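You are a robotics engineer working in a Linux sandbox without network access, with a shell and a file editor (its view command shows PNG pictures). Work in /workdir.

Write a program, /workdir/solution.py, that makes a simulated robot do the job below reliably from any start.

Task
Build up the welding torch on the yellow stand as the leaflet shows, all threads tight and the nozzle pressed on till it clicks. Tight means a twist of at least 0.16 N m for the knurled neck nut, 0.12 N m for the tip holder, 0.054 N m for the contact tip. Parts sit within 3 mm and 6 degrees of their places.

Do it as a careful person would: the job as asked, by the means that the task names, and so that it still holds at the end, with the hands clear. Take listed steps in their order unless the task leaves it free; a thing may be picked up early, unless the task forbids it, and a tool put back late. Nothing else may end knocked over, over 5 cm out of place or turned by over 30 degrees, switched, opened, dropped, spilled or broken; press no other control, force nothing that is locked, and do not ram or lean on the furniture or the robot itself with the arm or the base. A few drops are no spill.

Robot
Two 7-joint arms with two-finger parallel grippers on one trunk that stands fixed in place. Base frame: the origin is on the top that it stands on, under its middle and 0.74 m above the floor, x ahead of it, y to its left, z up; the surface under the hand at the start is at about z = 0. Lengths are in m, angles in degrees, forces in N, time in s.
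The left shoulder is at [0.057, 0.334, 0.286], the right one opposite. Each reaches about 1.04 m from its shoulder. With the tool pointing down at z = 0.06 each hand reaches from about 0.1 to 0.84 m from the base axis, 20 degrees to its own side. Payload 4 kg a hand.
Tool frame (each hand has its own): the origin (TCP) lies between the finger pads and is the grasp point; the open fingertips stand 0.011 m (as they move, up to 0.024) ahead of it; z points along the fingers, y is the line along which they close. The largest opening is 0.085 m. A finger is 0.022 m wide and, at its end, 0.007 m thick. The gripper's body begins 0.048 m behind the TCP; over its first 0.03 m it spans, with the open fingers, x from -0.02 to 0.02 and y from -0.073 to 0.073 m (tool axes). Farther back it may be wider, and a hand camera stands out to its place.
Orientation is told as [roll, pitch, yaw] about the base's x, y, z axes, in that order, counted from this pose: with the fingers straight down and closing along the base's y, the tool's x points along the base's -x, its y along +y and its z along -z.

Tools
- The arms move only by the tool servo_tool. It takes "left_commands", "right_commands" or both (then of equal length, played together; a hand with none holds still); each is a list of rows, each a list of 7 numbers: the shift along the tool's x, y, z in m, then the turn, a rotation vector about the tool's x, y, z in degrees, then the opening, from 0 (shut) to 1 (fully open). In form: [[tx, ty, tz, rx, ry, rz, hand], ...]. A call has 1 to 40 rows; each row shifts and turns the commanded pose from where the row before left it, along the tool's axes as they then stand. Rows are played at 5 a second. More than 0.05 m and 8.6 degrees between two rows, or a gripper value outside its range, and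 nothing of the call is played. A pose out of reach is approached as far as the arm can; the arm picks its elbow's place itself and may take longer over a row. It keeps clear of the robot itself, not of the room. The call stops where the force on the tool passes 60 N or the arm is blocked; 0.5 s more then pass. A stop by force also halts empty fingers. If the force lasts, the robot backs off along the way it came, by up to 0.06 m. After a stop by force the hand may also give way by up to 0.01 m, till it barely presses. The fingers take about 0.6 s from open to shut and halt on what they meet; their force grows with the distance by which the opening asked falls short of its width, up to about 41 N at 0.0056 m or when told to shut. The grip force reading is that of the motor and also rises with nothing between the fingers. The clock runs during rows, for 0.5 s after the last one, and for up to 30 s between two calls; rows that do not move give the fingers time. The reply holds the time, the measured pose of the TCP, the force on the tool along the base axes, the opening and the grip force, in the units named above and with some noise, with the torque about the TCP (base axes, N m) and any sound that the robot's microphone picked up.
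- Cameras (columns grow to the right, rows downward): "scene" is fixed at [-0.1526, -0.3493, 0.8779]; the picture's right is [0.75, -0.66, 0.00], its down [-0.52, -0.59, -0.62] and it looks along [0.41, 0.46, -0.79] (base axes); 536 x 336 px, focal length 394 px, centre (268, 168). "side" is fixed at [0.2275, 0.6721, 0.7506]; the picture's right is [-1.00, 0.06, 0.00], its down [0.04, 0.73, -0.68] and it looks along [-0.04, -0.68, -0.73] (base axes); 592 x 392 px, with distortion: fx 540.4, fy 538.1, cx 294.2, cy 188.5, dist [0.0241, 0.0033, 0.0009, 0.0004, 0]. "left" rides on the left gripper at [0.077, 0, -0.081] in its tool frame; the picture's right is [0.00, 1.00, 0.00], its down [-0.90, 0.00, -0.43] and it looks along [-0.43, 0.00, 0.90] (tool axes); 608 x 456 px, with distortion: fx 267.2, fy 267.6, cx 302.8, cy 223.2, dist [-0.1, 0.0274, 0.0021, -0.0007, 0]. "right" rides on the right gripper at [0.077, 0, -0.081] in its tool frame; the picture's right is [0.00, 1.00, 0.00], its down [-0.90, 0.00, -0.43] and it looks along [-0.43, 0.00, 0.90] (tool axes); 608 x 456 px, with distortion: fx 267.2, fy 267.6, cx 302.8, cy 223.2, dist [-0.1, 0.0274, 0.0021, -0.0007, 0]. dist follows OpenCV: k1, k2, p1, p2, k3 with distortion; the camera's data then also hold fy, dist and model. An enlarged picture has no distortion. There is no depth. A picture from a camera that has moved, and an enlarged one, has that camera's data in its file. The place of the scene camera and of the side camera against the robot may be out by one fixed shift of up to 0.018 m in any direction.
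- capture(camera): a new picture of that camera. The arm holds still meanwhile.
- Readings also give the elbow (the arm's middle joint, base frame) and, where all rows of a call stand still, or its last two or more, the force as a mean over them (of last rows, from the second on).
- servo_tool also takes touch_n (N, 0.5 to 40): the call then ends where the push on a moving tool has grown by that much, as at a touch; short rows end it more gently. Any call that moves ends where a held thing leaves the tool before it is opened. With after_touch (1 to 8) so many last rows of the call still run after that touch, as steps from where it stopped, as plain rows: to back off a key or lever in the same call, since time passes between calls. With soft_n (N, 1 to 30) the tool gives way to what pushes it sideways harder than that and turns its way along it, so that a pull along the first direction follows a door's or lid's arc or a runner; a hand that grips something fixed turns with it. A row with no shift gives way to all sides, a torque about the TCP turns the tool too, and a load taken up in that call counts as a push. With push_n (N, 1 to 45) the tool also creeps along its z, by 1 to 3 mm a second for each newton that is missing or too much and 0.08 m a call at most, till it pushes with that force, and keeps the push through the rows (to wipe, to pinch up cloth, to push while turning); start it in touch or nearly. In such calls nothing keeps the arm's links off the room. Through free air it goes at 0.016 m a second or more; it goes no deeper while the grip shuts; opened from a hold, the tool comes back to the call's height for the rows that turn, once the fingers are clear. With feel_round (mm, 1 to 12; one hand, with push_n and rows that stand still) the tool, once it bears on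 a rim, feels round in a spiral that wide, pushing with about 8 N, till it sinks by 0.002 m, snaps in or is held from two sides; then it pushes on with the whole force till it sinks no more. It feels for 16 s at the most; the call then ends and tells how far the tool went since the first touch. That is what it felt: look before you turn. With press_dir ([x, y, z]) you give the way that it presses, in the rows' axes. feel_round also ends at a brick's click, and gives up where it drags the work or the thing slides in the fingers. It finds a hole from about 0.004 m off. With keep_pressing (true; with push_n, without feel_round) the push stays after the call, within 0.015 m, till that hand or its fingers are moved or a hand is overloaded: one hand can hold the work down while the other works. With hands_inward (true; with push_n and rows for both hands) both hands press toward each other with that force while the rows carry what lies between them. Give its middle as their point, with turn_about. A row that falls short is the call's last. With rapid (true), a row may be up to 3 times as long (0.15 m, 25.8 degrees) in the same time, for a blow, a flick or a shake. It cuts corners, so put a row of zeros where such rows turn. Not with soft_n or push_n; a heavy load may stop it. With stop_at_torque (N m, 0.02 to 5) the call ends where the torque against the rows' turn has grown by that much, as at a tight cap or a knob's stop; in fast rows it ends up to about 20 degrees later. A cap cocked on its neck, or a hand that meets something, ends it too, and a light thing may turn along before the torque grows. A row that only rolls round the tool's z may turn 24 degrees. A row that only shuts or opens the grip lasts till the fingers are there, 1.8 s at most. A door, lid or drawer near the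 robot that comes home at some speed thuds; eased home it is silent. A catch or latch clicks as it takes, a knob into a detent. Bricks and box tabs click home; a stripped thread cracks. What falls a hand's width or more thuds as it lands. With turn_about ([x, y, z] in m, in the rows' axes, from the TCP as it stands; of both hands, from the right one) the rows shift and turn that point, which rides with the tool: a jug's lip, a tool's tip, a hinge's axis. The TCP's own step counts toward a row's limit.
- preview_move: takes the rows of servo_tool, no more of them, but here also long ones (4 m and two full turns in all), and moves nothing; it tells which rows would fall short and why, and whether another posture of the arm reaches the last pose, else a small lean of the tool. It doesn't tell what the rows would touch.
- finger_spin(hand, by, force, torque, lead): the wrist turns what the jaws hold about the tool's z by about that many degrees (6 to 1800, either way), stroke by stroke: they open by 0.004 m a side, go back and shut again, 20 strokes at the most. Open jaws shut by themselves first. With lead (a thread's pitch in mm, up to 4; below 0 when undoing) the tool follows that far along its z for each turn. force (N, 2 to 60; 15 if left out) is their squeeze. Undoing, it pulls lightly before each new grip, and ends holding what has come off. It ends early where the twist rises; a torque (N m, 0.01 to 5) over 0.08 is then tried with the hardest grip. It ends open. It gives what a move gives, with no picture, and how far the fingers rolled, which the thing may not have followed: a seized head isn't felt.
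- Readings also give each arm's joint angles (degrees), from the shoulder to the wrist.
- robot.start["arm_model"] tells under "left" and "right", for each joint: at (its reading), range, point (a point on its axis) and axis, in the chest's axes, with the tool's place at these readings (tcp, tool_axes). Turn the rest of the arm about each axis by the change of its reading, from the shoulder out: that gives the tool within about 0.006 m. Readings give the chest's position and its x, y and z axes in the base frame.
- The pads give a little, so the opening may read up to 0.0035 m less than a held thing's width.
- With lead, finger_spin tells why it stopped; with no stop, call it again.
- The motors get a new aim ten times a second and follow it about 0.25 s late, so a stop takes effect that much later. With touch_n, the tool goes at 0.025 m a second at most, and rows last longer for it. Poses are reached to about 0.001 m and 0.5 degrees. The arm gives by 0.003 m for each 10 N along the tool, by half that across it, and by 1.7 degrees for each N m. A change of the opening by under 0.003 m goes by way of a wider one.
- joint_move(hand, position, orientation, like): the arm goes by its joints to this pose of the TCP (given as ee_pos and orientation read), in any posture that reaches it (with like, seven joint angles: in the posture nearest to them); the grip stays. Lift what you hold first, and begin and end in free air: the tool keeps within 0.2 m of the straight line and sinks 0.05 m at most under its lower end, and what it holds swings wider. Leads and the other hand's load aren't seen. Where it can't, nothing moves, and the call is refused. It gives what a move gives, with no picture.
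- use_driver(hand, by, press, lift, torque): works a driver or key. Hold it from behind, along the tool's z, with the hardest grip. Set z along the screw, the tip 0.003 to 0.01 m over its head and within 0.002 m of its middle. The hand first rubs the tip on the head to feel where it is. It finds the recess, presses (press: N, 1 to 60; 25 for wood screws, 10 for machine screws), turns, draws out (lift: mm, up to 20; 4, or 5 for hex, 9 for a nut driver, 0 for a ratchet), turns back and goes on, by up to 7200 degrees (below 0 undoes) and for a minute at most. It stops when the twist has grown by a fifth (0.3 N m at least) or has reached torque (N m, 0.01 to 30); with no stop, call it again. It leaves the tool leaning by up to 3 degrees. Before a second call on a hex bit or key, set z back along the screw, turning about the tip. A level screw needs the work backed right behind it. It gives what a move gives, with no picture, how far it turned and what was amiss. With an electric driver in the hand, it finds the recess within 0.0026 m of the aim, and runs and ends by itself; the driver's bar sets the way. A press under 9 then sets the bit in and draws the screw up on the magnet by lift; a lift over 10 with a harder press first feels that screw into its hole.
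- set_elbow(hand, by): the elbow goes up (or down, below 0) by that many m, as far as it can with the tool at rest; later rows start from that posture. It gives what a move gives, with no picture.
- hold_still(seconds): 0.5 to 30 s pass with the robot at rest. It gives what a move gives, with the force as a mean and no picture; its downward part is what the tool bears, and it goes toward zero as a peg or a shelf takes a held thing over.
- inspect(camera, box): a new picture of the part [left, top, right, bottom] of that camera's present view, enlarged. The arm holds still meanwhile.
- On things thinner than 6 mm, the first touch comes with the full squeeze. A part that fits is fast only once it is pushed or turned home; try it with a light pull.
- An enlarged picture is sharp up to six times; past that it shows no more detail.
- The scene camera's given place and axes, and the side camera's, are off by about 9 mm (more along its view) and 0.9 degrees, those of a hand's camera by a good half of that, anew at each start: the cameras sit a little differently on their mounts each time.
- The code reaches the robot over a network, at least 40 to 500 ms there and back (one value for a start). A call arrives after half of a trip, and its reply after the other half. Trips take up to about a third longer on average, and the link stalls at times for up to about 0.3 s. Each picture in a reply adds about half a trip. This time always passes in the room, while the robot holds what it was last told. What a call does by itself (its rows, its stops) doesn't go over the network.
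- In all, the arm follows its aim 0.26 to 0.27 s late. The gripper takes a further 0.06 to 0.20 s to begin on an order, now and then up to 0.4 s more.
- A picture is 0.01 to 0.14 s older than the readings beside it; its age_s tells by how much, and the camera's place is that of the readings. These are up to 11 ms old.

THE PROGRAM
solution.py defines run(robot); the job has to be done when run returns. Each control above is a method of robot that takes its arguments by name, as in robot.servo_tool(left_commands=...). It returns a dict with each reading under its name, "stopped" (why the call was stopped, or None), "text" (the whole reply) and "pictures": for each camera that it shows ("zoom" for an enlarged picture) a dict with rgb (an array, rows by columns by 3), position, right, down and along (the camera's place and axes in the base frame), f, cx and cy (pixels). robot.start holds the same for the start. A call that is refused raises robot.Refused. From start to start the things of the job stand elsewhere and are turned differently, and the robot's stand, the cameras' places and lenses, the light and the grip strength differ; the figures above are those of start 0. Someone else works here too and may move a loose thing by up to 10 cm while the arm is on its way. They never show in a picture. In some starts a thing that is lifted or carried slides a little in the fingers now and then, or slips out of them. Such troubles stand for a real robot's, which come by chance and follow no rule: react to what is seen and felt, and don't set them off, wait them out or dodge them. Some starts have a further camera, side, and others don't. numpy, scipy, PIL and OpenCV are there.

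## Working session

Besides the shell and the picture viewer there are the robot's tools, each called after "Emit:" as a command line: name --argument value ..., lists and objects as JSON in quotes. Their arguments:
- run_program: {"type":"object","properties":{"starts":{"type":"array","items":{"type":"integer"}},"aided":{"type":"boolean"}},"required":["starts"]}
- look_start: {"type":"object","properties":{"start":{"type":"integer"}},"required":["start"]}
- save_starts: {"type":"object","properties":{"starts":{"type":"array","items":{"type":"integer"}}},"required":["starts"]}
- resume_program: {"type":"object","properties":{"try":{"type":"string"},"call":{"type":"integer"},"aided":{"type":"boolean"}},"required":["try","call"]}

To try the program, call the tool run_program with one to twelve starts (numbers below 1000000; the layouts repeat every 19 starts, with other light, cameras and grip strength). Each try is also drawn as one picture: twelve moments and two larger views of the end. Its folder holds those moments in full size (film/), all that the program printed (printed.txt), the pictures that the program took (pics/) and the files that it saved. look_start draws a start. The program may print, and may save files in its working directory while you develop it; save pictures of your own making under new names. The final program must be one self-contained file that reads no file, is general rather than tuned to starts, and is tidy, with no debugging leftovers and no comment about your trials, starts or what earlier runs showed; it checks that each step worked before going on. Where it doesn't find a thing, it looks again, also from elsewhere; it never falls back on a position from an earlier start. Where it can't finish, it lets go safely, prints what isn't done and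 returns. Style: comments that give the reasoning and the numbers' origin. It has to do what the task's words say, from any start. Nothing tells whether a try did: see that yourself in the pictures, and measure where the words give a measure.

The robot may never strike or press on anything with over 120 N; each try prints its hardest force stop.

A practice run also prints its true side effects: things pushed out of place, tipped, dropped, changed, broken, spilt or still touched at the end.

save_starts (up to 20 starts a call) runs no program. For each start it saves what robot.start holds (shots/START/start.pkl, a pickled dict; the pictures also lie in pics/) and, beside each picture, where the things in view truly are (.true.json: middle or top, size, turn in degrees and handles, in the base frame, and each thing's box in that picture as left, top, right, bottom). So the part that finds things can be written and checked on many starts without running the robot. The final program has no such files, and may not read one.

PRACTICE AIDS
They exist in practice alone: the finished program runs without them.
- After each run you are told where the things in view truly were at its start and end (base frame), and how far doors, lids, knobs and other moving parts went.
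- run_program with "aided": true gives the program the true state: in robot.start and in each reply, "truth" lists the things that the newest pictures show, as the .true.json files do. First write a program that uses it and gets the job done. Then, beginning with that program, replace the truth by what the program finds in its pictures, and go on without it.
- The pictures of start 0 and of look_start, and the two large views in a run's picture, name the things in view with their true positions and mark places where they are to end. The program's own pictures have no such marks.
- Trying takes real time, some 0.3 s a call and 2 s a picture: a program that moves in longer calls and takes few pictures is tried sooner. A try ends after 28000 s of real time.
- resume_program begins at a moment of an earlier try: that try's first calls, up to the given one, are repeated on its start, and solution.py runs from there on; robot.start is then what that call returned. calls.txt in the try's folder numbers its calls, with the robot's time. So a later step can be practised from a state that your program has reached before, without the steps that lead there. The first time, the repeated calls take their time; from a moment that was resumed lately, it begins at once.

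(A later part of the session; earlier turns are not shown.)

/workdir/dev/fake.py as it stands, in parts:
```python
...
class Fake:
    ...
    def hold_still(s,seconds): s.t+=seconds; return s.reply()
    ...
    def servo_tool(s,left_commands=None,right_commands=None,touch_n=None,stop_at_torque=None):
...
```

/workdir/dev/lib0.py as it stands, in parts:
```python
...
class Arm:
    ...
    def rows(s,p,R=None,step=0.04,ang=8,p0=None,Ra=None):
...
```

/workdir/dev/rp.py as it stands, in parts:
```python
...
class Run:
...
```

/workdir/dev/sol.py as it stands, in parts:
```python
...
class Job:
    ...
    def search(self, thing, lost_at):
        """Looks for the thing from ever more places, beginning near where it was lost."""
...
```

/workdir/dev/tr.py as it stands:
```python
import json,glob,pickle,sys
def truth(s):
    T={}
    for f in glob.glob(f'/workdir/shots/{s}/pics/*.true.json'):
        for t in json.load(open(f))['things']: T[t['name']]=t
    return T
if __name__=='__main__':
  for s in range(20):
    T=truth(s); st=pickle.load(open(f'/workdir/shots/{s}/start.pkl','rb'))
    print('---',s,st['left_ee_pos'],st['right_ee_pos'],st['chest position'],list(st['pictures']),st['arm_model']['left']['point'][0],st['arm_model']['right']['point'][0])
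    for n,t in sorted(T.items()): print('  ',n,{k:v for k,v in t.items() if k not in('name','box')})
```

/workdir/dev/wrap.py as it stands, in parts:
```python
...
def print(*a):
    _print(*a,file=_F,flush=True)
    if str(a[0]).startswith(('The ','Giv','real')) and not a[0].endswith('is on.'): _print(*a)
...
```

```bash
cd /workdir/runs; cat 020_start0/log.txt | cut -c1-190 | grep -v "reco " | head -150
```

```text
   #20 t49 set_e l [0.2053, -0.1333, 0.196] F [0.2, 0.1, 0.1] T [-0.03, 0.0, 0.02] w 0.0854 left hand out of reach, approached as far as the arm can: row 1
CAL [ 0.1899 -0.04    0.    ] -89.99 
    left [ 8.7  3.7 -9. ] [-0.43 -0.06  0.75] 
    right [-3.4 -3.5 -7.4] [ 0.04  0.55 -0.23] 
    scene [-2.6 17.  -2.3] [-0.02 -0.15  0.57]
PLAN torch neck left lean 20 [ 0.2573 -0.314   0.1068] q [-66.  51.  69. -20.  49.  61.]
 #68 t166 meas neck le+sc OK s0.68 sh0.93 c0.52 alt0.00 [ 0.189  -0.0401  0.1806] tilt0.2 err [-0.  -0.1  0.6] T0 0.9s
   #72 t175 servo l [0.1907, -0.0347, 0.1925] F [0.4, -0.9, 0.4] T [-0.03, -0.04, 0.01] w 0.0168 row 7: TOUCH
   #74 t178 servo l [0.1906, -0.0347, 0.194] F [0.2, 0.4, -0.7] T [0.02, -0.02, -0.01] w 0.0168 row 3: TOUCH
   #76 t181 servo l [0.1918, -0.0347, 0.1939] F [1.0, -0.8, 0.3] T [-0.02, 0.03, 0.02] w 0.0168 row 4: TOUCH
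   #78 t184 servo l [0.1917, -0.0356, 0.1938] F [-0.2, -1.0, 0.7] T [-0.03, 0.01, -0.02] w 0.0168 row 3: TOUCH
   #80 t188 servo l [0.1904, -0.0361, 0.1927] F [-0.2, 0.1, 0.1] T [-0.03, 0.01, 0.02] w 0.0168 row 5: TOUCH
   #82 t191 servo l [0.1906, -0.0356, 0.1926] F [1.0, 0.6, 0.1] T [0.04, 0.01, -0.02] w 0.0168 row 4: TOUCH
   #84 t194 servo l [0.1896, -0.035, 0.1935] F [0.6, -1.2, -1.1] T [-0.02, -0.04, -0.02] w 0.0168 row 3: TOUCH
 #88 t198 meas neck le+sc OK s0.71 sh0.93 c0.52 alt0.00 [ 0.1902 -0.0394  0.1795] tilt1.1 err [ 0.2 -0.4  0.5] T1 0.8s
   #92 t207 servo l [0.1897, -0.0361, 0.1922] F [-0.8, 1.1, 0.6] T [0.0, 0.01, -0.04] w 0.0168 row 6: TOUCH
   #94 t210 servo l [0.1901, -0.0337, 0.1938] F [-0.2, -0.7, -0.5] T [-0.03, 0.03, -0.02] w 0.0168 row 3: TOUCH
   #96 t214 servo l [0.1897, -0.0353, 0.1923] F [-0.4, -0.3, -1.3] T [-0.04, 0.01, -0.01] w 0.0168 row 5: TOUCH
   #98 t216 servo l [0.1912, -0.0355, 0.1939] F [-0.1, 0.1, 0.0] T [0.02, 0.01, 0.01] w 0.0168 row 3: TOUCH
   #100 t220 servo l [0.1899, -0.036, 0.1923] F [0.3, 0.4, 0.4] T [0.0, -0.03, -0.02] w 0.0168 row 5: TOUCH
   #102 t223 servo l [0.1891, -0.035, 0.1939] F [0.0, 0.2, 1.3] T [0.02, 0.0, -0.01] w 0.0168 row 3: TOUCH
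   #104 t227 servo l [0.1892, -0.0333, 0.1936] F [-0.1, 0.7, 0.1] T [0.0, -0.04, 0.04] w 0.0168 row 4: TOUCH
   #106 t230 servo l [0.1909, -0.0342, 0.1938] F [-0.5, -0.5, 0.1] T [-0.02, 0.02, 0.01] w 0.0168 row 4: TOUCH
   #108 t233 servo l [0.1916, -0.0348, 0.194] F [0.5, 0.4, 0.3] T [0.01, -0.03, -0.02] w 0.0168 row 4: TOUCH
   #110 t237 servo l [0.1915, -0.035, 0.1939] F [-0.8, -0.4, 0.2] T [0.0, -0.02, -0.01] w 0.0168 row 4: TOUCH
   #112 t240 servo l [0.1918, -0.0376, 0.194] F [-0.3, 0.5, 0.0] T [-0.02, 0.02, 0.02] w 0.0168 row 4: TOUCH
   #114 t244 servo l [0.1896, -0.0367, 0.1923] F [0.6, 0.0, 0.8] T [0.02, 0.01, -0.02] w 0.0168 row 5: TOUCH
   #116 t247 servo l [0.1897, -0.0361, 0.1923] F [0.0, 0.0, 0.5] T [-0.02, -0.07, -0.03] w 0.0168 row 4: TOUCH
   #118 t250 servo l [0.1869, -0.0362, 0.1938] F [-0.1, 0.3, -0.3] T [0.0, -0.06, 0.01] w 0.0168 row 3: TOUCH
   #120 t254 servo l [0.1889, -0.0343, 0.1937] F [1.1, 0.7, -0.1] T [0.01, -0.01, -0.02] w 0.0168 row 4: TOUCH
   #122 t257 servo l [0.1891, -0.0345, 0.1936] F [-0.2, 0.1, 0.0] T [0.07, 0.04, -0.02] w 0.0168 row 4: TOUCH
The torch neck: it catches on its way down.
 #127 t266 meas neck le+ri OK s0.68 sh0.91 c0.31 alt0.00 [ 0.448 -0.28   0.191] tilt2.1 err [ 0. -1.  2.] T2 0.8s
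   #130 t278 servo l [0.449, -0.2746, 0.0967] F [1.0, 0.1, 1.2] T [-0.07, -0.01, -0.03] w 0.0168 row 8: TOUCH
PLAN torch neck left lean 10 [ 0.4481 -0.2767  0.0987] q [-57.  60.  46.  -0.  63.   1.]
PLAN torch neck right lean 0 [ 0.4495 -0.2804  0.0945] q [  7.  29. 114.   0.  37.  13.]
PLAN torch neck right lean -10 [ 0.454  -0.2798  0.096 ] q [  7.  35. 103.   1.  53.   2.]
PLAN torch neck right lean -10 [ 0.4544 -0.2809  0.096 ] q [  5.  34. 103.   4.  52.  15.]
 #150 t327 meas neck ri+sc OK s0.72 sh0.99 c0.14 alt0.00 [ 0.1885 -0.0415  0.1787] tilt0.4 err [-0.5 -0.5  0.7] T0 0.8s
   #154 t340 servo r [0.1856, -0.0386, 0.1791] F [-1.3, -0.7, 0.2] T [-0.07, 0.05, -0.05] w 0.0167 row 16: TOUCH
 #158 t344 meas neck ri+sc OK s0.75 sh0.84 c0.30 alt0.00 [ 0.1901 -0.0397  0.1372] tilt1.0 err [ 0.1  0.3 -0.8] T0 0.8s
The torch neck is on.
PLAN knurled neck nut right lean -20 [ 0.2887 -0.0915  0.0273] q [ 43.  43. 109.   5.  48.   7.]
   #159 t355 set_e r [0.1849, -0.0382, 0.2212] F [-0.2, -0.8, 0.5] T [-0.02, 0.0, -0.02] w 0.0268 right hand out of reach, approached as far as the arm can: row 1
 #170 t380 meas nut ri+sc OK s0.67 sh1.00 c0.64 alt0.00 [ 0.1915 -0.04    0.2308] tilt0.2 err [-0.5  0.  -0.2] T1 0.3s
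   #175 t398 servo r [0.182, -0.032, 0.1201] F [0.2, -0.6, -0.5] T [-0.01, -0.04, 0.0] w 0.0375 row 9: TOUCH
 #179 t402 meas nut ri+sc OK s0.59 sh0.87 c0.52 alt0.00 [ 0.1897 -0.0399  0.1017] tilt1.3 err [-0.3  0.1 -0.3] T0 0.2s
STROKES left lean -20 z 0.1196 arc 270
   #191 t461 servo l [0.1953, -0.0302, 0.119] F [-0.1, -0.1, 0.0] T [-0.03, -0.01, 0.02] w 0.0369 row 4: the torque grew by the amount asked
   #205 t524 servo l [0.1951, -0.0301, 0.1165] F [0.2, -1.3, 0.5] T [-0.02, 0.04, -0.04] w 0.037 row 1: the torque grew by the amount asked
   #209 t534 servo l [0.2017, -0.0389, 0.1152] F [0.0, -1.0, 0.3] T [0.03, 0.0, -0.04] w 0.0369 row 25: the torque grew by the amount asked
   #212 t539 set_e l [0.2016, -0.0387, 0.1159] F [0.5, -0.2, 0.2] T [0.0, -0.01, 0.0] w 0.0468 left hand out of reach, approached as far as the arm can: row 1
   #214 t542 servo l [0.2002, -0.0389, 0.1161] F [0.0, 0.2, 0.8] T [-0.07, -0.03, 0.03] w 0.0369 row 4: the torque grew by the amount asked
 #219 t549 meas nut le+sc OK s0.67 sh0.88 c0.48 alt0.00 [ 0.1904 -0.0397  0.098 ] tilt1.1 err [ 0.4  0.3 -1. ] T0 0.2s
The knurled neck nut is on.
PLAN insulator right lean 0 [0.2359 0.1433 0.0303] q [ 70.  46.  94.   0.  40. -79.]
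   #231 t590 set_e r [0.2358, 0.1432, 0.0692] F [-0.1, -0.1, 0.2] T [0.03, 0.0, -0.01] w 0.0201 right hand out of reach, approached as far as the arm can: row 1
 #233 t594 meas insulator ri OK s0.73 sh0.76 c0.53 alt0.00 [ 0.1907 -0.042   0.2273] tilt1.1 err [-0.3 -1.   0.3] T0 0.2s
   #237 t604 servo r [0.1905, -0.0392, 0.2027] F [0.6, -0.3, -0.1] T [0.02, -0.02, 0.03] w 0.0201 row 19: TOUCH
 #241 t608 meas insulator ri+sc OK s0.70 sh0.98 c0.74 alt0.00 [ 0.1899 -0.0395  0.1792] tilt1.3 err [-0.1  0.5  0.2] T0 0.2s
The insulator is on.
PLAN tip holder left lean 0 [ 0.2055 -0.1459  0.0285] q [-73.  45.  96.   0.  39.  18.]
 #257 t653 meas holder le+sc OK s0.70 sh0.92 c0.63 alt0.00 [ 0.1895 -0.0394  0.2352] tilt0.5 err [-0.5 -0.4  1.2] T0 0.2s
   #261 t661 servo l [0.19, -0.0401, 0.2197] F [0.3, 0.4, 0.1] T [0.03, 0.02, 0.02] w 0.0161 row 7: TOUCH
 #265 t665 meas holder le+sc OK s0.76 sh1.00 c0.76 alt0.00 [ 0.1894 -0.0402  0.205 ] tilt0.5 err [-0.6 -0.2  0. ] T0 0.2s
STROKES right lean 0 z 0.2195 arc 240
   #300 t823 servo r [0.1902, -0.04, 0.2149] F [0.3, 0.0, 0.3] T [-0.01, 0.0, 0.06] w 0.0159 row 16: the torque grew by the amount asked
   #310 t860 servo r [0.1896, -0.0402, 0.214] F [-0.5, -0.3, 0.1] T [0.01, 0.02, 0.21] w 0.0168 row 3: the torque grew by the amount asked
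   #328 t937 servo r [0.1898, -0.0407, 0.2148] F [-0.4, -0.9, -0.8] T [-0.08, 0.0, 0.01] w 0.0184 row 4: the torque grew by the amount asked
   #337 t970 servo r [0.1895, -0.0394, 0.2141] F [0.6, 0.1, -0.7] T [0.05, 0.02, 0.03] w 0.0184 row 5: the torque grew by the amount asked
The tip holder: it turns without coming tight.
 #346 t996 meas holder ri+sc OK s0.64 sh0.92 c0.68 alt0.00 [ 0.1901 -0.0398  0.1992] tilt0.3 err [ 0.1  0.2 -0.8] T0 0.2s
STROKES right lean -10 z 0.2133 arc 300
   #351 t1014 servo r [0.1856, -0.0418, 0.2142] F [0.1, 1.2, -0.1] T [0.02, 0.06, 0.01] w 0.0184 row 5: the torque grew by the amount asked
   #355 t1020 servo r [0.1864, -0.0419, 0.2144] F [0.3, 0.4, 0.0] T [0.04, 0.01, 0.01] w 0.0181 row 4: the torque grew by the amount asked
 #359 t1026 meas holder ri OK s0.63 sh0.94 c0.73 alt0.00 [ 0.1896 -0.0401  0.2002] tilt0.9 err [-0.4 -0.1  0.2] T0 0.1s
The tip holder is on.
PLAN gas diffuser right lean 0 [0.2593 0.244  0.0284] q [  71.   56.   69.    0.   55. -105.]
PLAN gas diffuser right lean 0 [0.2592 0.2426 0.0264] q [ 71.  56.  69.   0.  54. -37.]
 #375 t1056 meas diffuser ri+sc NO s0.72 sh0.81 c0.00 alt0.00 [ 0.1909 -0.0406  0.2496] tilt0.9 err [-0.1 -0.6  0.6] T1 0.2s
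   #379 t1066 servo r [0.19, -0.0399, 0.2245] F [-0.3, -0.4, 0.3] T [-0.05, 0.02, 0.0] w 0.0183 row 16: TOUCH
 #383 t1070 meas diffuser ri+sc OK s0.77 sh1.00 c0.30 alt0.00 [ 0.1903 -0.0401  0.2048] tilt0.2 err [ 0.3 -0.1 -0.2] T0 0.2s
The gas diffuser is on.
PLAN contact tip NONE
PLAN contact tip NONE
PLAN contact tip NONE
PLAN contact tip NONE
PLAN contact tip NONE
PLAN contact tip NONE
The contact tip: no hand can get at it.
PLAN contact tip NONE
PLAN contact tip NONE
PLAN contact tip NONE
PLAN contact tip left lean -20 [ 0.19   -0.0915  0.0495] q [-77.  49.  86.   7.  64.  14.]
PLAN contact tip NONE
PLAN contact tip NONE
PLAN contact tip NONE
The contact tip: no hand can get at it.
Traceback (most recent call last):
  File "solution.py", line 1768, in run
    try: _run(_Rec(robot))
         ~~~~^^^^^^^^^^^^^
  File "solution.py", line 1695, in run
    job.build()
    ~~~~~~~~~^^
  File "solution.py", line 1264, in build
    self.mount(part)
    ~~~~~~~~~~^^^^^^
  File "solution.py", line 1425, in mount
    self.let_go()
    ~~~~~~~~~~~^^
  File "solution.py", line 1608, in let_go
    arm.rise(min(Room(arm, self.bench).headroom(arm.tool), 0.3 - arm.tool.p[2]))
    ~~~~~~~~^^^^^^^^^^^^^^^^^^^^^^^^^^^^^^^^^^^^^^^^^^^^^^^^^^^^^^^^^^^^^^^^^^^^
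  File "solution.py", line 808, in rise
    self.follow([self.tool.moved(UP * height * share ** 2) for share in np.linspace(0.15, 1, 7)])
    ~~~~~~~~~~~^^^^^^^^^^^^^^^^^^^^^^^^^^^^^^^^^^^^^^^^^^^^^^^^^^^^^^^^^^^^^^^^^^^^^^^^^^^^^^^^^^
  File "solution.py", line 786, in follow
    stopped = self.read(self.robot.servo_tool(**commands, **stops))
                        ~~~~~~~~~~~~~~~~~~~~~^^^^^^^^^^^^^^^^^^^^^
  File "solution.py", line 1726, in call
    assert _tm.time()-_T0<_CAP,'dev time cap'
           ^^^^^^^^^^^^^^^^^^^
AssertionError: dev time cap
real 1502 cpu 429 sim 1197.6 calls 395
```

```bash
cd /workdir/dev; cat rp.py; cat fake.py | head -120
```

```text
"""Helpers to read a recorded run."""
from u import *
def load(run):
    L=pickle.load(open(f'/workdir/runs/{run}/rec.pkl','rb'))
    return L
def dec(r):
    r=dict(r); r['pictures']={c:{**p,'rgb':cv2.imdecode(p['rgb'],1)} for c,p in r.get('pictures',{}).items()}; return r
def pic(L,i):
    return list(dec(L[i][2])['pictures'].values())[0]
import re,sol
from sol import *
class Run:
    def __init__(s,name):
        s.L=load(name); s.start=dec(s.L[0][2]); s.txt=''.join(open(f).read() for f in glob.glob(f'/workdir/runs/{name}/[lp]*.txt'))
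        s.arms={n:Arm(s,n) for n in('left','right')}; s.bench=Bench(s,list(s.arms.values())); s.cams={c.name:c for c in s.bench.cameras}
        num=lambda t:np.array([float(x) for x in t.split()])
        m=re.search(r'CAL \[(.*?)\] (\S+)',s.txt)
        if m: s.bench.stand.pose=Pose(num(m[1])).turned('z',float(m[2]))
        for n,a,b in re.findall(r'\n    (left|right|scene|side) \[(.*?)\] \[(.*?)\]',s.txt):
            s.cams[n].mount=Pose(num(a)*MM,rotation(np.radians(num(b)))); s.cams[n].calibrated=True
        s.parts={p.name.split()[-1]:p for p in s.bench.parts}
    def at(s,i):
        for n,k,r in s.L[:i+1]:
            if isinstance(r,dict) and 'left_ee_pos' in r:
                last=r
        for a in s.arms.values(): a.read(last)
    def view(s,i):
        s.at(i); return View(pic(s.L,i),s.cams[s.L[i][1]['camera']])
    def truth(s,i,name):
        for n,k,r in s.L[i::-1]:
            for t in (r.get('truth',[]) if isinstance(r,dict) else []):
                if t['name'].split()[-1]==name: return {a:b for a,b in t.items() if a not in('box','size','name')}
    def calls(s,a,b):
        for i in range(a,b):
            n,k,r=s.L[i]; h=k.get('hand') or ('left' if 'left_commands' in k else 'right')
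            print(i,n[:7],{x[:7]:(y if 'commands' not in x else len(y)) for x,y in k.items() if x not in('position','orientation','like')},*([r['time'],r[h+'_ee_pos'],r[h+'_orientation'],r[h+'_wrist_force'],r[h+'_torque'],r[h+'_width'],r['stopped'] and r['stopped'][:30],r.get('heard','')] if isinstance(r,dict) and 'left_ee_pos' in r else []))
    def place_all(s,i):
        for th in (s.bench.leaflet,s.bench.block,*s.bench.parts):
            t=s.truth(i,th.name.split()[-1]); th.pose=None
            if t and t['tilt']<20: th.pose=Pose([*t['centre'][:2],t['foot_top_z'][0]]).turned('z',t['yaw'])
"""Kinematic stand-in for the robot with perfect vision: tests plans and logic."""
import sys,time
from u import *
import sol
from sol import *
from tr import truth
STANDS=json.load(open('/workdir/dev/stands.json'))
def rpy(R): return Rotation.from_matrix(R@FINGERS_DOWN).as_euler('xyz',degrees=True)
class Fake:
    class Refused(Exception): pass
    def __init__(s,k,edit=None):
        s.start=st=pickle.load(open(f'/workdir/shots/{k}/start.pkl','rb')); s.t=0; s.calls=0;s.pics=0
        T={**truth(k+19),**truth(k)}; p,y=STANDS[str(k)]
        s.parts={p.name:p for p in make_parts()}
        s.true={'stand':Pose(p).turned('z',y)}
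        for n,t in T.items():
            c=np.array(t['centre'])
            if t['tilt']>45: s.true[n]=Pose(c*(1,1,0)).turned('z',{9:122,10:60}[k])@tipped(s.parts[n].shape,90)[0]
            else: s.true[n]=Pose([*c[:2],t['foot_top_z'][0]]).turned('z',t['yaw'])
        if 'nylon block' not in s.true:
            N=s.true['torch neck']; s.true['nylon block']=min((N@Pose((d,0,-0.01)) for d in(-.03,.03)),key=lambda P:norm(P.p-p))
        if edit: edit(s)
        s.tool={n:Pose(st[n+'_ee_pos'],FINGERS_DOWN) for n in('left','right')}; s.w={'left':.085,'right':.085}; s.held={}; s.turn={}
    def reply(s,stopped=None,**k):
        r={'stopped':stopped,**k}; s.calls+=1
        for n,T in s.tool.items():
            q=inverse(SHOULDERS[n],T); assert q is not None,'out of reach'
            r|={n+'_ee_pos':T.p,n+'_orientation':rpy(T.R),n+'_width':s.w[n],n+'_elbow':forward(SHOULDERS[n],q)[0]}
        return r
    def hold_still(s,seconds): s.t+=seconds; return s.reply()
    def joint_move(s,hand,position,orientation,like):
        s.tool[hand]=Pose(position,Rotation.from_euler('xyz',orientation,degrees=True).as_matrix()@FINGERS_DOWN); s.t+=3; return s.reply()
    def servo_tool(s,left_commands=None,right_commands=None,touch_n=None,stop_at_torque=None):
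        n='left' if left_commands else 'right'; s.t+=0.8; S=s.true['stand'].p
        for row in left_commands or right_commands:
            row=np.array(row); assert norm(row[:3])<=0.05 and norm(row[3:6])<=8.6 and 0<=row[6]<=1
            s.t+=0.2; old=s.tool[n]; T=s.tool[n]=old@Pose(row[:3],rotation(np.radians(row[3:6]))); w=row[6]*.085
            if abs(w-s.w[n])>0.001 and not (w==0 and n in s.held): s.t+=0.6
            if w>0:
                s.w[n]=w; s.held.pop(n,None)
                if touch_n and touch_n>15 and T.p[2]<0.266: s.true['gas nozzle']=Pose(S+UP*0.175); return s.reply('touch',heard='snap')
            elif n not in s.held:
                s.w[n]=0
                d={m:Solid(p.shape,s.true[m]).distance(T([[x,0,z] for x in np.linspace(-.011,.011,12) for z in (0,0.01,0.018,0.022)])).min() for m,p in s.parts.items()}
                c=[m for m in d if d[m]<-0.001]
                if c: m=c[-1]; s.held[n]=(m,T.inv()@s.true[m],norm((s.true[m].p-S)[:2])<0.005); s.w[n]=s.parts[m].width
            else:
                m,L,on=s.held[n]; P=s.true[m]=T@L; p=s.parts[m]
                if on:
                    s.turn[m]=s.turn.get(m,0)-np.degrees(rotvec(T.R@old.R.T)[2])
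                    if s.turn[m]>(p.rest-p.seat)/p.pitch*360: return s.reply('torque')
                elif touch_n and T.p[2]<old.p[2]:
                    under=p.rest-P.p[2] if norm((P.p-S)[:2])<0.005 else -P(p.shape.corners)[:,2].min()
                    if under>0: s.tool[n]=T.moved(UP*under); s.true[m]=s.tool[n]@L; return s.reply('touch')
        return s.reply()
def setup(k,edit=None,verbose=True):
    F=Fake(k,edit)
    def see(self,thing):
        F.pics+=1; thing.pose=F.true[thing.name]; return True
    Bench.spot=lambda self,c,thing,*a: see(self,thing)
    Bench.find=lambda self,thing,v: see(self,thing)
    def measure(self,part,*a): F.pics+=2; return F.true[part.name]
    Bench.measure=measure
    def overlook(self,c): self.outline=np.float32(F.true['stand']([[-.64,-.3,0],[.64,-.3,0],[.64,.55,0],[-.64,.55,0]])[:,:2])
    Bench.overlook=overlook
    def look(self,c,*a): F.pics+=1; F.looks=getattr(F,'looks','')+c.name[0]; return object()
    Bench.look=look
    sol.sweep=lambda v,t,poses,o:poses
    sol.fit=lambda v,t,p,*a,**k:Fit(p,[1],1,1,1); sol.reconcile=lambda s,p,pl:(p,0)
    return F
def lean(part,tool):
    g=part.pose.inv()@tool; return round(np.degrees(np.arctan2(g.R[2,0],-g.R[2,2])))
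_pp,_ps=sol.plan_pick,sol.plan_strokes
def pp(rooms,part,place,*sh):
    t=time.time(); c=_pp(rooms,part,place,*sh); t=time.time()-t
    if len(rooms)>1 or not c: print(f'[{part.name.split()[-1]}',f'{c[0].name[0]} {lean(part,c[1])} z{c[1].p[2]*1e3:.0f}' if c else 'NONE',f'{t:.0f}s]',end=' '); return c
def ps(rooms,part,lift):
    t=time.time(); c=_ps(rooms,part,lift); t=time.time()-t
    print(f'<{c[0].name[0]} {lean(part,c[1])} arc {c[2]} {t:.0f}s>' if c else '<NONE>',end=' '); return c
sol.plan_pick,sol.plan_strokes=pp,ps
sol.print=lambda *a: None if a[0].endswith('is on.') else print('\n  ',*a,end=' ')
if __name__=='__main__':
    for k in map(int,sys.argv[1:]):
        F=setup(k); t=time.time(); print('##',k,end=' '); sol.run(F); print(F.looks,f'sim {F.t:.0f} calls {F.calls} pics {F.pics} cpu {time.time()-t:.0f}',flush=True)
```

```bash
cd /workdir/dev; export OMP_NUM_THREADS=1 OPENBLAS_NUM_THREADS=1; cat > sc.py <<'E'
import sys
from rp import *
def strokes(name):
    R=Run(name); L=R.L; print('==',name)
    for i,(n,k,r) in enumerate(L):
        if 'stop_at_torque' in k:
            h='left' if 'left_commands' in k else 'right'; rows=np.array(k[h+'_commands'])
            prev=[x[2] for x in L[:i] if isinstance(x[2],dict) and 'left_ee_pos' in x[2]][-1]
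            d=(prev[h+'_orientation'][2]-r[h+'_orientation'][2])%360
            m=re.search(r'row (\d+)',r['stopped'] or r['text'])
            print(i,h[0],round(k['stop_at_torque'],2),f"rows{len(rows)} ask{norm(rows[:,3:6],axis=1).sum():.0f} got{d:.0f} dt{r['time']-prev['time']:.1f} z{r[h+'_ee_pos'][2]:.4f} Fz{r[h+'_wrist_force'][2]} Tz{r[h+'_torque'][2]} w{r[h+'_width']} g{r[h+'_gripper_force']}",'STOP'+m[1] if r['stopped'] else '',r.get('heard',''))
for a in sys.argv[1:]: strokes(a)
E
python sc.py 020_start5 020_start0 020_start2
```

```text
== 020_start5
104 r 0.19 rows37 ask270 got270 dt8.3 z0.1175 Fz0.2 Tz-0.03 w0.0378 g43.4  
108 r 0.19 rows37 ask270 got270 dt8.5 z0.1162 Fz0.2 Tz0.0 w0.0377 g43.8  
112 r 0.19 rows40 ask113 got113 dt9.2 z0.1157 Fz-0.2 Tz0.08 w0.0376 g43.6  
113 r 0.19 rows40 ask100 got100 dt8.7 z0.1153 Fz-2.3 Tz0.0 w0.0376 g43.7  
114 r 0.19 rows24 ask57 got58 dt5.5 z0.1151 Fz-0.3 Tz0.01 w0.0376 g43.5  
118 r 0.19 rows40 ask95 got0 dt1.6 z0.1155 Fz0.2 Tz0.02 w0.0377 g42.9 STOP4 
122 r 0.19 rows40 ask95 got95 dt8.9 z0.1156 Fz0.7 Tz0.04 w0.0377 g43.7  
123 r 0.19 rows40 ask100 got100 dt8.8 z0.1151 Fz0.4 Tz0.03 w0.0377 g43.6  
124 r 0.19 rows31 ask75 got61 dt5.9 z0.1149 Fz-0.4 Tz-0.16 w0.0377 g42.9 STOP25 
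128 r 0.19 rows40 ask95 got0 dt2.1 z0.1157 Fz-0.1 Tz-0.01 w0.0373 g43.3 STOP2 
178 r 0.14 rows33 ask240 got239 dt8.4 z0.2182 Fz-5.7 Tz0.01 w0.0163 g43.7  
182 r 0.14 rows26 ask180 got180 dt6.1 z0.2183 Fz0.0 Tz-0.01 w0.0161 g43.9  
186 r 0.14 rows26 ask180 got77 dt4.5 z0.2185 Fz0.1 Tz0.02 w0.016 g44.2 STOP13 
190 r 0.14 rows40 ask95 got1 dt1.9 z0.2183 Fz0.7 Tz0.0 w0.016 g43.4 STOP4 
203 r 0.14 rows33 ask240 got8 dt1.8 z0.2178 Fz0.2 Tz0.01 w0.0159 g43.9 STOP4 
207 r 0.14 rows40 ask95 got1 dt1.9 z0.2178 Fz0.8 Tz-0.01 w0.0156 g43.8 STOP4 
== 020_start0
187 l 0.19 rows37 ask270 got270 dt8.5 z0.1186 Fz1.0 Tz0.06 w0.0371 g41.2  
191 l 0.19 rows37 ask270 got1 dt2.2 z0.1190 Fz0.0 Tz0.02 w0.0369 g40.5 STOP4 
195 l 0.19 rows40 ask95 got95 dt11.4 z0.1181 Fz0.1 Tz-0.01 w0.0365 g40.9  
196 l 0.19 rows40 ask100 got100 dt8.9 z0.1174 Fz0.5 Tz0.06 w0.0365 g40.1  
197 l 0.19 rows31 ask74 got74 dt7.0 z0.1170 Fz-0.6 Tz0.04 w0.0365 g40.6  
201 l 0.19 rows37 ask270 got270 dt8.6 z0.1164 Fz3.8 Tz0.06 w0.0368 g40.6  
205 l 0.19 rows40 ask112 got0 dt1.2 z0.1165 Fz0.5 Tz-0.04 w0.037 g40.1 STOP1 
209 l 0.19 rows40 ask95 got56 dt6.7 z0.1152 Fz0.3 Tz-0.04 w0.0369 g40.7 STOP25 
214 l 0.19 rows40 ask95 got0 dt1.9 z0.1161 Fz0.8 Tz0.03 w0.0369 g39.9 STOP4 
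274 r 0.14 rows33 ask240 got240 dt7.8 z0.2188 Fz0.0 Tz-0.04 w0.0159 g41.3  
278 r 0.14 rows26 ask180 got180 dt6.9 z0.2180 Fz-0.9 Tz-0.02 w0.0159 g41.0  
282 r 0.14 rows26 ask180 got180 dt6.8 z0.2180 Fz0.9 Tz-0.01 w0.016 g41.3  
286 r 0.14 rows33 ask240 got240 dt9.0 z0.2167 Fz-0.3 Tz-0.03 w0.0162 g40.8  
290 r 0.14 rows33 ask240 got240 dt8.6 z0.2159 Fz1.1 Tz0.03 w0.0162 g40.7  
294 r 0.14 rows40 ask217 got217 dt9.8 z0.2156 Fz0.4 Tz0.01 w0.0161 g40.9  
295 r 0.14 rows10 ask22 got22 dt2.8 z0.2155 Fz-2.5 Tz0.02 w0.0161 g40.3  
299 r 0.14 rows40 ask95 got95 dt9.2 z0.2151 Fz-0.2 Tz0.0 w0.0159 g40.7  
300 r 0.14 rows40 ask100 got38 dt5.1 z0.2149 Fz0.3 Tz0.06 w0.0159 g40.6 STOP16 
304 r 0.14 rows40 ask95 got94 dt9.6 z0.2143 Fz1.0 Tz0.36 w0.0176 g40.6  
305 r 0.14 rows6 ask12 got12 dt2.9 z0.2143 Fz-0.2 Tz0.16 w0.0183 g40.5  
309 r 0.14 rows40 ask95 got94 dt9.2 z0.2140 Fz0.2 Tz0.4 w0.0162 g40.4  
310 r 0.14 rows36 ask85 got3 dt1.5 z0.2140 Fz0.1 Tz0.21 w0.0168 g40.8 STOP3 
314 r 0.14 rows37 ask83 got82 dt8.9 z0.2143 Fz-0.5 Tz0.19 w0.0184 g41.2  
318 r 0.14 rows40 ask95 got94 dt9.9 z0.2148 Fz-0.9 Tz0.48 w0.0163 g40.5  
319 r 0.14 rows36 ask85 got86 dt8.8 z0.2150 Fz0.9 Tz0.2 w0.0184 g40.9  
323 r 0.14 rows40 ask95 got94 dt9.5 z0.2143 Fz0.6 Tz0.44 w0.0163 g40.6  
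324 r 0.14 rows36 ask86 got86 dt8.8 z0.2139 Fz0.1 Tz0.22 w0.0184 g40.9  
328 r 0.14 rows40 ask95 got1 dt1.8 z0.2148 Fz-0.8 Tz0.01 w0.0184 g40.8 STOP4 
332 r 0.14 rows40 ask95 got95 dt9.5 z0.2143 Fz0.3 Tz0.43 w0.0164 g40.8  
333 r 0.14 rows36 ask85 got85 dt8.8 z0.2139 Fz0.7 Tz0.2 w0.0184 g40.7  
337 r 0.14 rows40 ask95 got3 dt2.2 z0.2141 Fz-0.7 Tz0.03 w0.0184 g40.6 STOP5 
341 r 0.14 rows40 ask95 got94 dt9.3 z0.2146 Fz-0.1 Tz0.43 w0.0162 g40.5  
342 r 0.14 rows35 ask83 got83 dt8.6 z0.2144 Fz-0.2 Tz0.2 w0.0183 g41.0  
351 r 0.14 rows40 ask95 got3 dt2.2 z0.2142 Fz-0.1 Tz0.01 w0.0184 g40.9 STOP5 
355 r 0.14 rows40 ask95 got1 dt2.2 z0.2144 Fz0.0 Tz0.01 w0.0181 g40.5 STOP4 
== 020_start2
115 r 0.19 rows39 ask285 got104 dt5.2 z0.1193 Fz-0.2 Tz0.02 w0.0378 g32.2 STOP16 
119 r 0.19 rows40 ask95 got96 dt9.3 z0.1192 Fz-0.2 Tz0.08 w0.0381 g31.9  
120 r 0.19 rows36 ask86 got85 dt8.1 z0.1191 Fz0.2 Tz0.03 w0.0381 g31.9  
124 r 0.19 rows39 ask285 got0 dt1.7 z0.1188 Fz-0.1 Tz0.04 w0.037 g31.0 STOP4 
128 r 0.19 rows40 ask95 got16 dt4.1 z0.1187 Fz0.9 Tz0.05 w0.0367 g31.9 STOP10 
339 r 0.14 rows33 ask240 got120 dt5.7 z0.2185 Fz0.0 Tz0.0 w0.0162 g32.7 STOP19 
343 r 0.14 rows40 ask95 got95 dt9.2 z0.2186 Fz3.2 Tz-0.02 w0.0158 g31.5  
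344 r 0.14 rows12 ask26 got25 dt3.3 z0.2185 Fz0.1 Tz0.06 w0.0158 g32.1  
348 r 0.14 rows26 ask180 got180 dt6.5 z0.2173 Fz-0.7 Tz0.0 w0.016 g32.1  
352 r 0.14 rows26 ask181 got180 dt6.9 z0.2170 Fz-0.4 Tz0.02 w0.0161 g31.6  
356 r 0.14 rows26 ask181 got180 dt6.7 z0.2164 Fz-0.1 Tz-0.02 w0.0161 g31.6  
360 r 0.14 rows33 ask240 got240 dt8.5 z0.2166 Fz0.7 Tz0.01 w0.016 g31.9  
364 r 0.14 rows40 ask155 got154 dt9.4 z0.2151 Fz0.4 Tz0.02 w0.016 g31.7  
365 r 0.14 rows12 ask25 got25 dt3.4 z0.2154 Fz0.3 Tz0.04 w0.016 g31.5  
369 r 0.14 rows40 ask95 got94 dt9.7 z0.2145 Fz0.0 Tz-0.01 w0.0161 g31.3  
370 r 0.14 rows36 ask86 got86 dt8.1 z0.2142 Fz0.9 Tz-0.01 w0.0161 g31.9  
374 r 0.14 rows40 ask95 got94 dt9.7 z0.2144 Fz0.0 Tz0.33 w0.0166 g31.7  
375 r 0.14 rows36 ask85 got86 dt8.9 z0.2142 Fz0.4 Tz0.08 w0.0181 g32.0  
379 r 0.14 rows40 ask95 got94 dt10.8 z0.2141 Fz-0.5 Tz0.35 w0.0167 g32.0  
380 r 0.14 rows36 ask85 got86 dt9.1 z0.2138 Fz0.7 Tz0.14 w0.0185 g31.7  
384 r 0.14 rows40 ask95 got94 dt9.2 z0.2144 Fz0.8 Tz0.33 w0.0167 g31.7  
385 r 0.14 rows40 ask100 got101 dt10.2 z0.2141 Fz-0.3 Tz-0.13 w0.0162 g31.6  
386 r 0.14 rows19 ask45 got10 dt2.0 z0.2141 Fz-0.4 Tz0.0 w0.0159 g31.5 STOP6 
390 r 0.14 rows17 ask35 got6 dt2.8 z0.2141 Fz0.4 Tz0.16 w0.0164 g32.0 STOP5 
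443 l 0.06 rows39 ask285 got1 dt1.8 z0.2463 Fz0.7 Tz0.02 w0.0101 g31.8 STOP4 
447 l 0.06 rows40 ask95 got95 dt10.1 z0.2469 Fz3.4 Tz0.01 w0.0098 g31.7  
448 l 0.06 rows40 ask100 got100 dt8.8 z0.2467 Fz0.4 Tz0.02 w0.0098 g31.8  
449 l 0.06 rows37 ask89 got88 dt8.3 z0.2464 Fz0.4 Tz-0.04 w0.0098 g31.6  
453 l 0.06 rows39 ask285 got285 dt10.2 z0.2464 Fz-0.2 Tz0.02 w0.0099 g31.5  
457 l 0.06 rows39 ask285 got285 dt9.7 z0.2461 Fz-0.2 Tz0.0 w0.0099 g31.8  
461 l 0.06 rows39 ask285 got285 dt10.1 z0.2437 Fz0.5 Tz-0.01 w0.0103 g31.6  
465 l 0.06 rows40 ask176 got176 dt10.0 z0.2431 Fz2.5 Tz-0.07 w0.0099 g31.5  
466 l 0.06 rows40 ask100 got100 dt8.9 z0.2429 Fz0.6 Tz0.02 w0.0099 g31.9  
467 l 0.06 rows5 ask10 got9 dt2.7 z0.2429 Fz0.4 Tz0.05 w0.0099 g31.9  
471 l 0.06 rows40 ask95 got95 dt13.7 z0.2423 Fz1.2 Tz0.07 w0.0101 g31.5  
472 l 0.06 rows40 ask100 got100 dt8.8 z0.2423 Fz0.3 Tz0.08 w0.0101 g31.9  
473 l 0.06 rows37 ask90 got90 dt10.8 z0.2422 Fz-0.1 Tz0.03 w0.0101 g32.3  
477 l 0.06 rows40 ask95 got95 dt9.5 z0.2425 Fz0.3 Tz0.08 w0.0098 g32.2  
478 l 0.06 rows40 ask100 got100 dt11.0 z0.2427 Fz1.0 Tz0.07 w0.0098 g31.9  
479 l 0.06 rows37 ask90 got90 dt10.2 z0.2427 Fz1.0 Tz0.06 w0.0098 g31.7  
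483 l 0.06 rows40 ask95 got95 dt9.3 z0.2424 Fz0.0 Tz0.07 w0.0098 g32.1  
484 l 0.06 rows40 ask100 got100 dt10.9 z0.2422 Fz0.4 Tz0.09 w0.0098 g31.9  
485 l 0.06 rows37 ask90 got90 dt11.9 z0.2422 Fz0.3 Tz0.07 w0.0098 g31.9  
489 l 0.06 rows40 ask95 got360 dt2.3 z0.2427 Fz0.0 Tz-0.01 w0.0101 g32.1 STOP4 
493 l 0.06 rows40 ask95 got95 dt9.4 z0.2427 Fz0.3 Tz0.07 w0.01 g32.2  
494 l 0.06 rows40 ask100 got100 dt10.9 z0.2427 Fz0.0 Tz0.08 w0.01 g31.5  
495 l 0.06 rows38 ask90 got90 dt11.3 z0.2428 Fz0.0 Tz0.05 w0.01 g32.1  
505 l 0.06 rows40 ask95 got95 dt14.7 z0.2427 Fz0.3 Tz0.07 w0.0098 g31.4  
506 l 0.06 rows40 ask100 got100 dt9.3 z0.2427 Fz-0.3 Tz0.08 w0.0098 g31.8  
507 l 0.06 rows37 ask90 got90 dt12.8 z0.2427 Fz0.0 Tz0.07 w0.0098 g32.2  
```

```bash
cd /workdir; cat > solution.py <<'E'
import numpy as np, re
def run(robot):
    S={'a':0,'r':robot.start}
    def call(rows,**k):
        y0=S['r']['right_orientation'][2]
        r=robot.servo_tool(right_commands=rows,**k); S['r']=r
        d=(y0-r['right_orientation'][2]+90)%360-90
        if rows[-1][6]==0: S['a']+=d
        return r
    def turn(deg,step,hand=0,still=1,**k):
        n=max(1,int(np.ceil(abs(deg)/step-1e-6))); d=deg/n
        return call([[0,0,d/360*0.00125*(hand==0),0,0,d,hand]]*n+[[0,0,0,0,0,0,hand]]*still,**k)
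    def s(r):
        m=re.search(r'row (\d+)',r['stopped'] or '')
        return f"a{S['a']:.1f} T{r['right_torque'][2]} w{r['right_width']}"+(' STOP'+m[1] if m else '')+(' '+str(r['heard']) if r.get('heard') else '')
    print('hold2',[robot.hold_still(seconds=2)['right_torque'] for _ in range(6)])
    print('hold.5',[robot.hold_still(seconds=0.5)['right_torque'][2] for _ in range(8)])
    print('still4',[call([[0]*7]*4)['right_torque'][2] for _ in range(8)])
    print('steps',[s(turn(2,2)) for _ in range(8)])
    print('yaw',S['r']['right_orientation'],S['r']['right_joint angles'])
    # false stops in a free stretch
    for step in (2.5,5,8):
        out=[]
        for _ in range(6):
            a=S['a']; out.append(s(turn(40,step,stop_at_torque=0.14))); turn(a-S['a'],8)
        print('free',step,out)
    def regrip():
        call([[0,0,0,0,0,0,0.32]]); turn(-120,8,hand=0.32); call([[0]*7]*2)
    # to the seat
    while S['a']<700:
        regrip(); print('bulk',s(turn(120,8)),S['r']['right_ee_pos'],S['r']['right_wrist_force'])
    done=False
    for _ in range(5):
        regrip(); out=[]
        for i in range(24):
            r=turn(5,5); out.append(r['right_torque'][2])
            if out[-1]>0.09: done=True; break
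        print('slow',s(r),out)
        if done: break
    turn(-12,4); print('curve',[s(turn(1,1,still=3)) for _ in range(15)])
    seat=S['a']-3
    for step in (2.5,1.5,5):
        for back in (4,7,10,15,25,40):
            out=[]
            for _ in range(2):
                r=turn(seat-back-S['a'],4); r=turn(back+10,step,stop_at_torque=0.1); out.append(s(r))
            print('seat',round(seat),step,back,out)
E
```

```text
(no output)
```

Emit:
resume_program --try "020_start5" --call 207 --aided true

```text
start 5: the program ran to its end; ended at 968 s after 225 calls; force stops 0; side effects: ts holder is still touched; picture: runs/021_start5/film.png
truly, at the start (base frame, m): torch neck middle [0.703, -0.017, 0.065], turned 10.0 degrees; insulator middle [0.103, -0.19, 0.007], turned -106.0 degrees; gas diffuser middle [0.335, -0.239, 0.007], turned 18.0 degrees; knurled neck nut middle [0.257, -0.147, 0.01], turned -156.0 degrees; tip holder middle [0.672, -0.186, 0.014], turned -135.0 degrees; contact tip middle [0.736, -0.191, 0.016], turned -109.0 degrees; gas nozzle middle [0.432, -0.014, 0.034], turned -65.0 degrees; leaflet middle [0.496, 0.222, 0.133], turned -1.0 degrees
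truly, at the end (base frame, m): torch neck middle [0.44, -0.11, 0.138], turned -1.0 degrees; insulator middle [0.441, -0.11, 0.179], turned -65.0 degrees; gas diffuser middle [0.335, -0.239, 0.007], turned 18.0 degrees; knurled neck nut middle [0.44, -0.11, 0.098], turned -100.0 degrees; tip holder middle [0.441, -0.111, 0.2], turned -127.0 degrees; contact tip middle [0.736, -0.191, 0.016], turned -109.0 degrees; gas nozzle middle [0.432, -0.014, 0.034], turned -65.0 degrees; nylon block middle [0.674, -0.022, 0.012], turned 10.0 degrees; leaflet middle [0.496, 0.222, 0.133], turned -1.0 degrees
T0.01 w0.0161', 'a57.3 T-0.02 w0.0161', 'a57.2 T0.03 w0.0161', 'a57.2 T0.03 w0.0161']
bulk a137.2 T-0.02 w0.0159 [0.4393, -0.1096, 0.2179] [0.1, 0.2, -0.5]
bulk a257.1 T-0.01 w0.0159 [0.4397, -0.1097, 0.2175] [0.3, -0.7, 0.0]
bulk a377.1 T0.01 w0.016 [0.4397, -0.1097, 0.2176] [0.3, 0.4, -2.4]
bulk a497.3 T0.01 w0.0158 [0.44, -0.1099, 0.2172] [1.0, 1.1, 0.0]
bulk a617.2 T0.01 w0.016 [0.4401, -0.1097, 0.2173] [0.3, 0.3, 0.4]
bulk a737.3 T0.04 w0.0158 [0.4399, -0.1099, 0.2176] [0.6, 1.6, 0.4]
slow a857.4 T-0.01 w0.016 [0.02, 0.01, 0.01, 0.01, 0.02, -0.02, 0.01, -0.01, 0.02, 0.03, -0.02, 0.02, 0.02, 0.03, -0.04, 0.01, 0.01, -0.01, 0.01, 0.02, 0.01, -0.02, 0.04, -0.01]
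slow a942.2 T0.1 w0.016 [0.03, 0.03, -0.01, 0.01, -0.04, 0.01, 0.04, 0.01, 0.0, -0.02, 0.01, 0.02, -0.01, 0.02, 0.04, 0.05, 0.1]
curve ['a931.4 T0.02 w0.016', 'a932.4 T-0.01 w0.016', 'a933.4 T-0.01 w0.016', 'a934.3 T0.0 w0.016', 'a935.3 T0.02 w0.016', 'a936.3 T0.06 w0.016', 'a937.2 T0.04 w0.016', 'a938.1 T0.05 w0.016', 'a939.1 T0.07 w0.016', 'a940.2 T0.04 w0.016', 'a941.1 T0.09 w0.016', 'a942.1 T0.07 w0.016', 'a943.3 T0.07 w0.016', 'a944.2 T0.06 w0.016', 'a945.0 T0.11 w0.016']
seat 942 2.5 4 ['a945.5 T-0.01 w0.016 STOP5', 'a944.9 T0.01 w0.016 STOP5']
seat 942 2.5 7 ['a942.6 T-0.01 w0.016 STOP5', 'a942.1 T-0.01 w0.016 STOP5']
seat 942 2.5 10 ['a940.4 T0.0 w0.016 STOP5', 'a940.2 T-0.03 w0.016 STOP5']
seat 942 2.5 15 ['a939.3 T0.02 w0.016 STOP6', 'a939.2 T-0.01 w0.016 STOP6']
seat 942 2.5 25 ['a939.0 T0.0 w0.016 STOP10', 'a939.4 T0.03 w0.016 STOP10']
seat 942 2.5 40 ['a939.2 T-0.01 w0.016 STOP16', 'a939.2 T0.0 w0.016 STOP16']
seat 942 1.5 4 ['a940.4 T0.01 w0.016 STOP4', 'a942.2 T0.01 w0.016 STOP5']
seat 942 1.5 7 ['a941.1 T0.0 w0.016 STOP7', 'a942.0 T0.01 w0.016 STOP7']
seat 942 1.5 10 ['a939.3 T0.03 w0.016 STOP7', 'a939.6 T0.01 w0.016 STOP7']
seat 942 1.5 15 ['a939.5 T0.04 w0.016 STOP9', 'a939.5 T0.02 w0.016 STOP10']
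seat 942 1.5 25 ['a939.4 T0.02 w0.016 STOP17', 'a939.1 T0.0 w0.016 STOP16']
seat 942 1.5 40 ['a939.3 T-0.04 w0.016 STOP27', 'a940.2 T0.03 w0.016 STOP27']
seat 942 5 4 ['a942.7 T-0.01 w0.016 STOP3', 'a945.6 T0.02 w0.016 STOP4']
seat 942 5 7 ['a943.0 T0.03 w0.016 STOP4', 'a943.1 T0.02 w0.016 STOP4']
seat 942 5 10 ['a941.5 T-0.03 w0.016 STOP4', 'a941.0 T-0.02 w0.016 STOP4']
seat 942 5 15 ['a939.9 T-0.02 w0.016 STOP4', 'a939.4 T0.0 w0.016 STOP4']
seat 942 5 25 ['a939.8 T0.0 w0.016 STOP6', 'a939.4 T0.0 w0.016 STOP6']
seat 942 5 40 ['a939.4 T-0.01 w0.016 STOP9', 'a939.5 T0.02 w0.016 STOP9']
```

```bash
cd /workdir; head -8 runs/021_start5/printed.txt
```

```text
hold2 [[-0.01, -0.01, 0.01], [-0.02, 0.01, -0.03], [0.01, 0.04, 0.01], [-0.02, 0.0, 0.0], [0.02, -0.01, 0.0], [-0.06, 0.01, -0.02]]
hold.5 [0.01, 0.01, -0.01, 0.01, 0.02, -0.02, 0.02, -0.05]
still4 [0.04, 0.01, -0.01, -0.01, 0.0, 0.0, -0.03, 0.04]
steps ['a1.8 T0.02 w0.0161', 'a3.9 T0.02 w0.0161', 'a6.0 T0.01 w0.0161', 'a7.7 T0.04 w0.0161', 'a10.0 T0.0 w0.0161', 'a12.0 T0.01 w0.0161', 'a13.8 T0.0 w0.0161', 'a16.0 T-0.01 w0.0161']
yaw [-0.1, -0.1, -73.9] [3.6, 27.8, -39.1, 94.3, 19.0, 64.8, 58.4]
free 2.5 ['a55.6 T0.02 w0.0161', 'a56.3 T0.03 w0.0161', 'a56.7 T0.03 w0.0161', 'a56.5 T0.01 w0.0161', 'a56.5 T0.01 w0.0161', 'a56.6 T-0.01 w0.0161']
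free 5 ['a57.0 T0.03 w0.0161', 'a57.3 T-0.03 w0.0161', 'a56.8 T0.05 w0.0161', 'a57.1 T-0.03 w0.0161', 'a57.1 T-0.02 w0.0161', 'a56.9 T0.04 w0.0161']
free 8 ['a57.2 T-0.03 w0.0161', 'a57.2 T0.0 w0.0161', 'a56.9 T0.01 w0.0161', 'a57.3 T-0.02 w0.0161', 'a57.2 T0.03 w0.0161', 'a57.2 T0.03 w0.0161']
```

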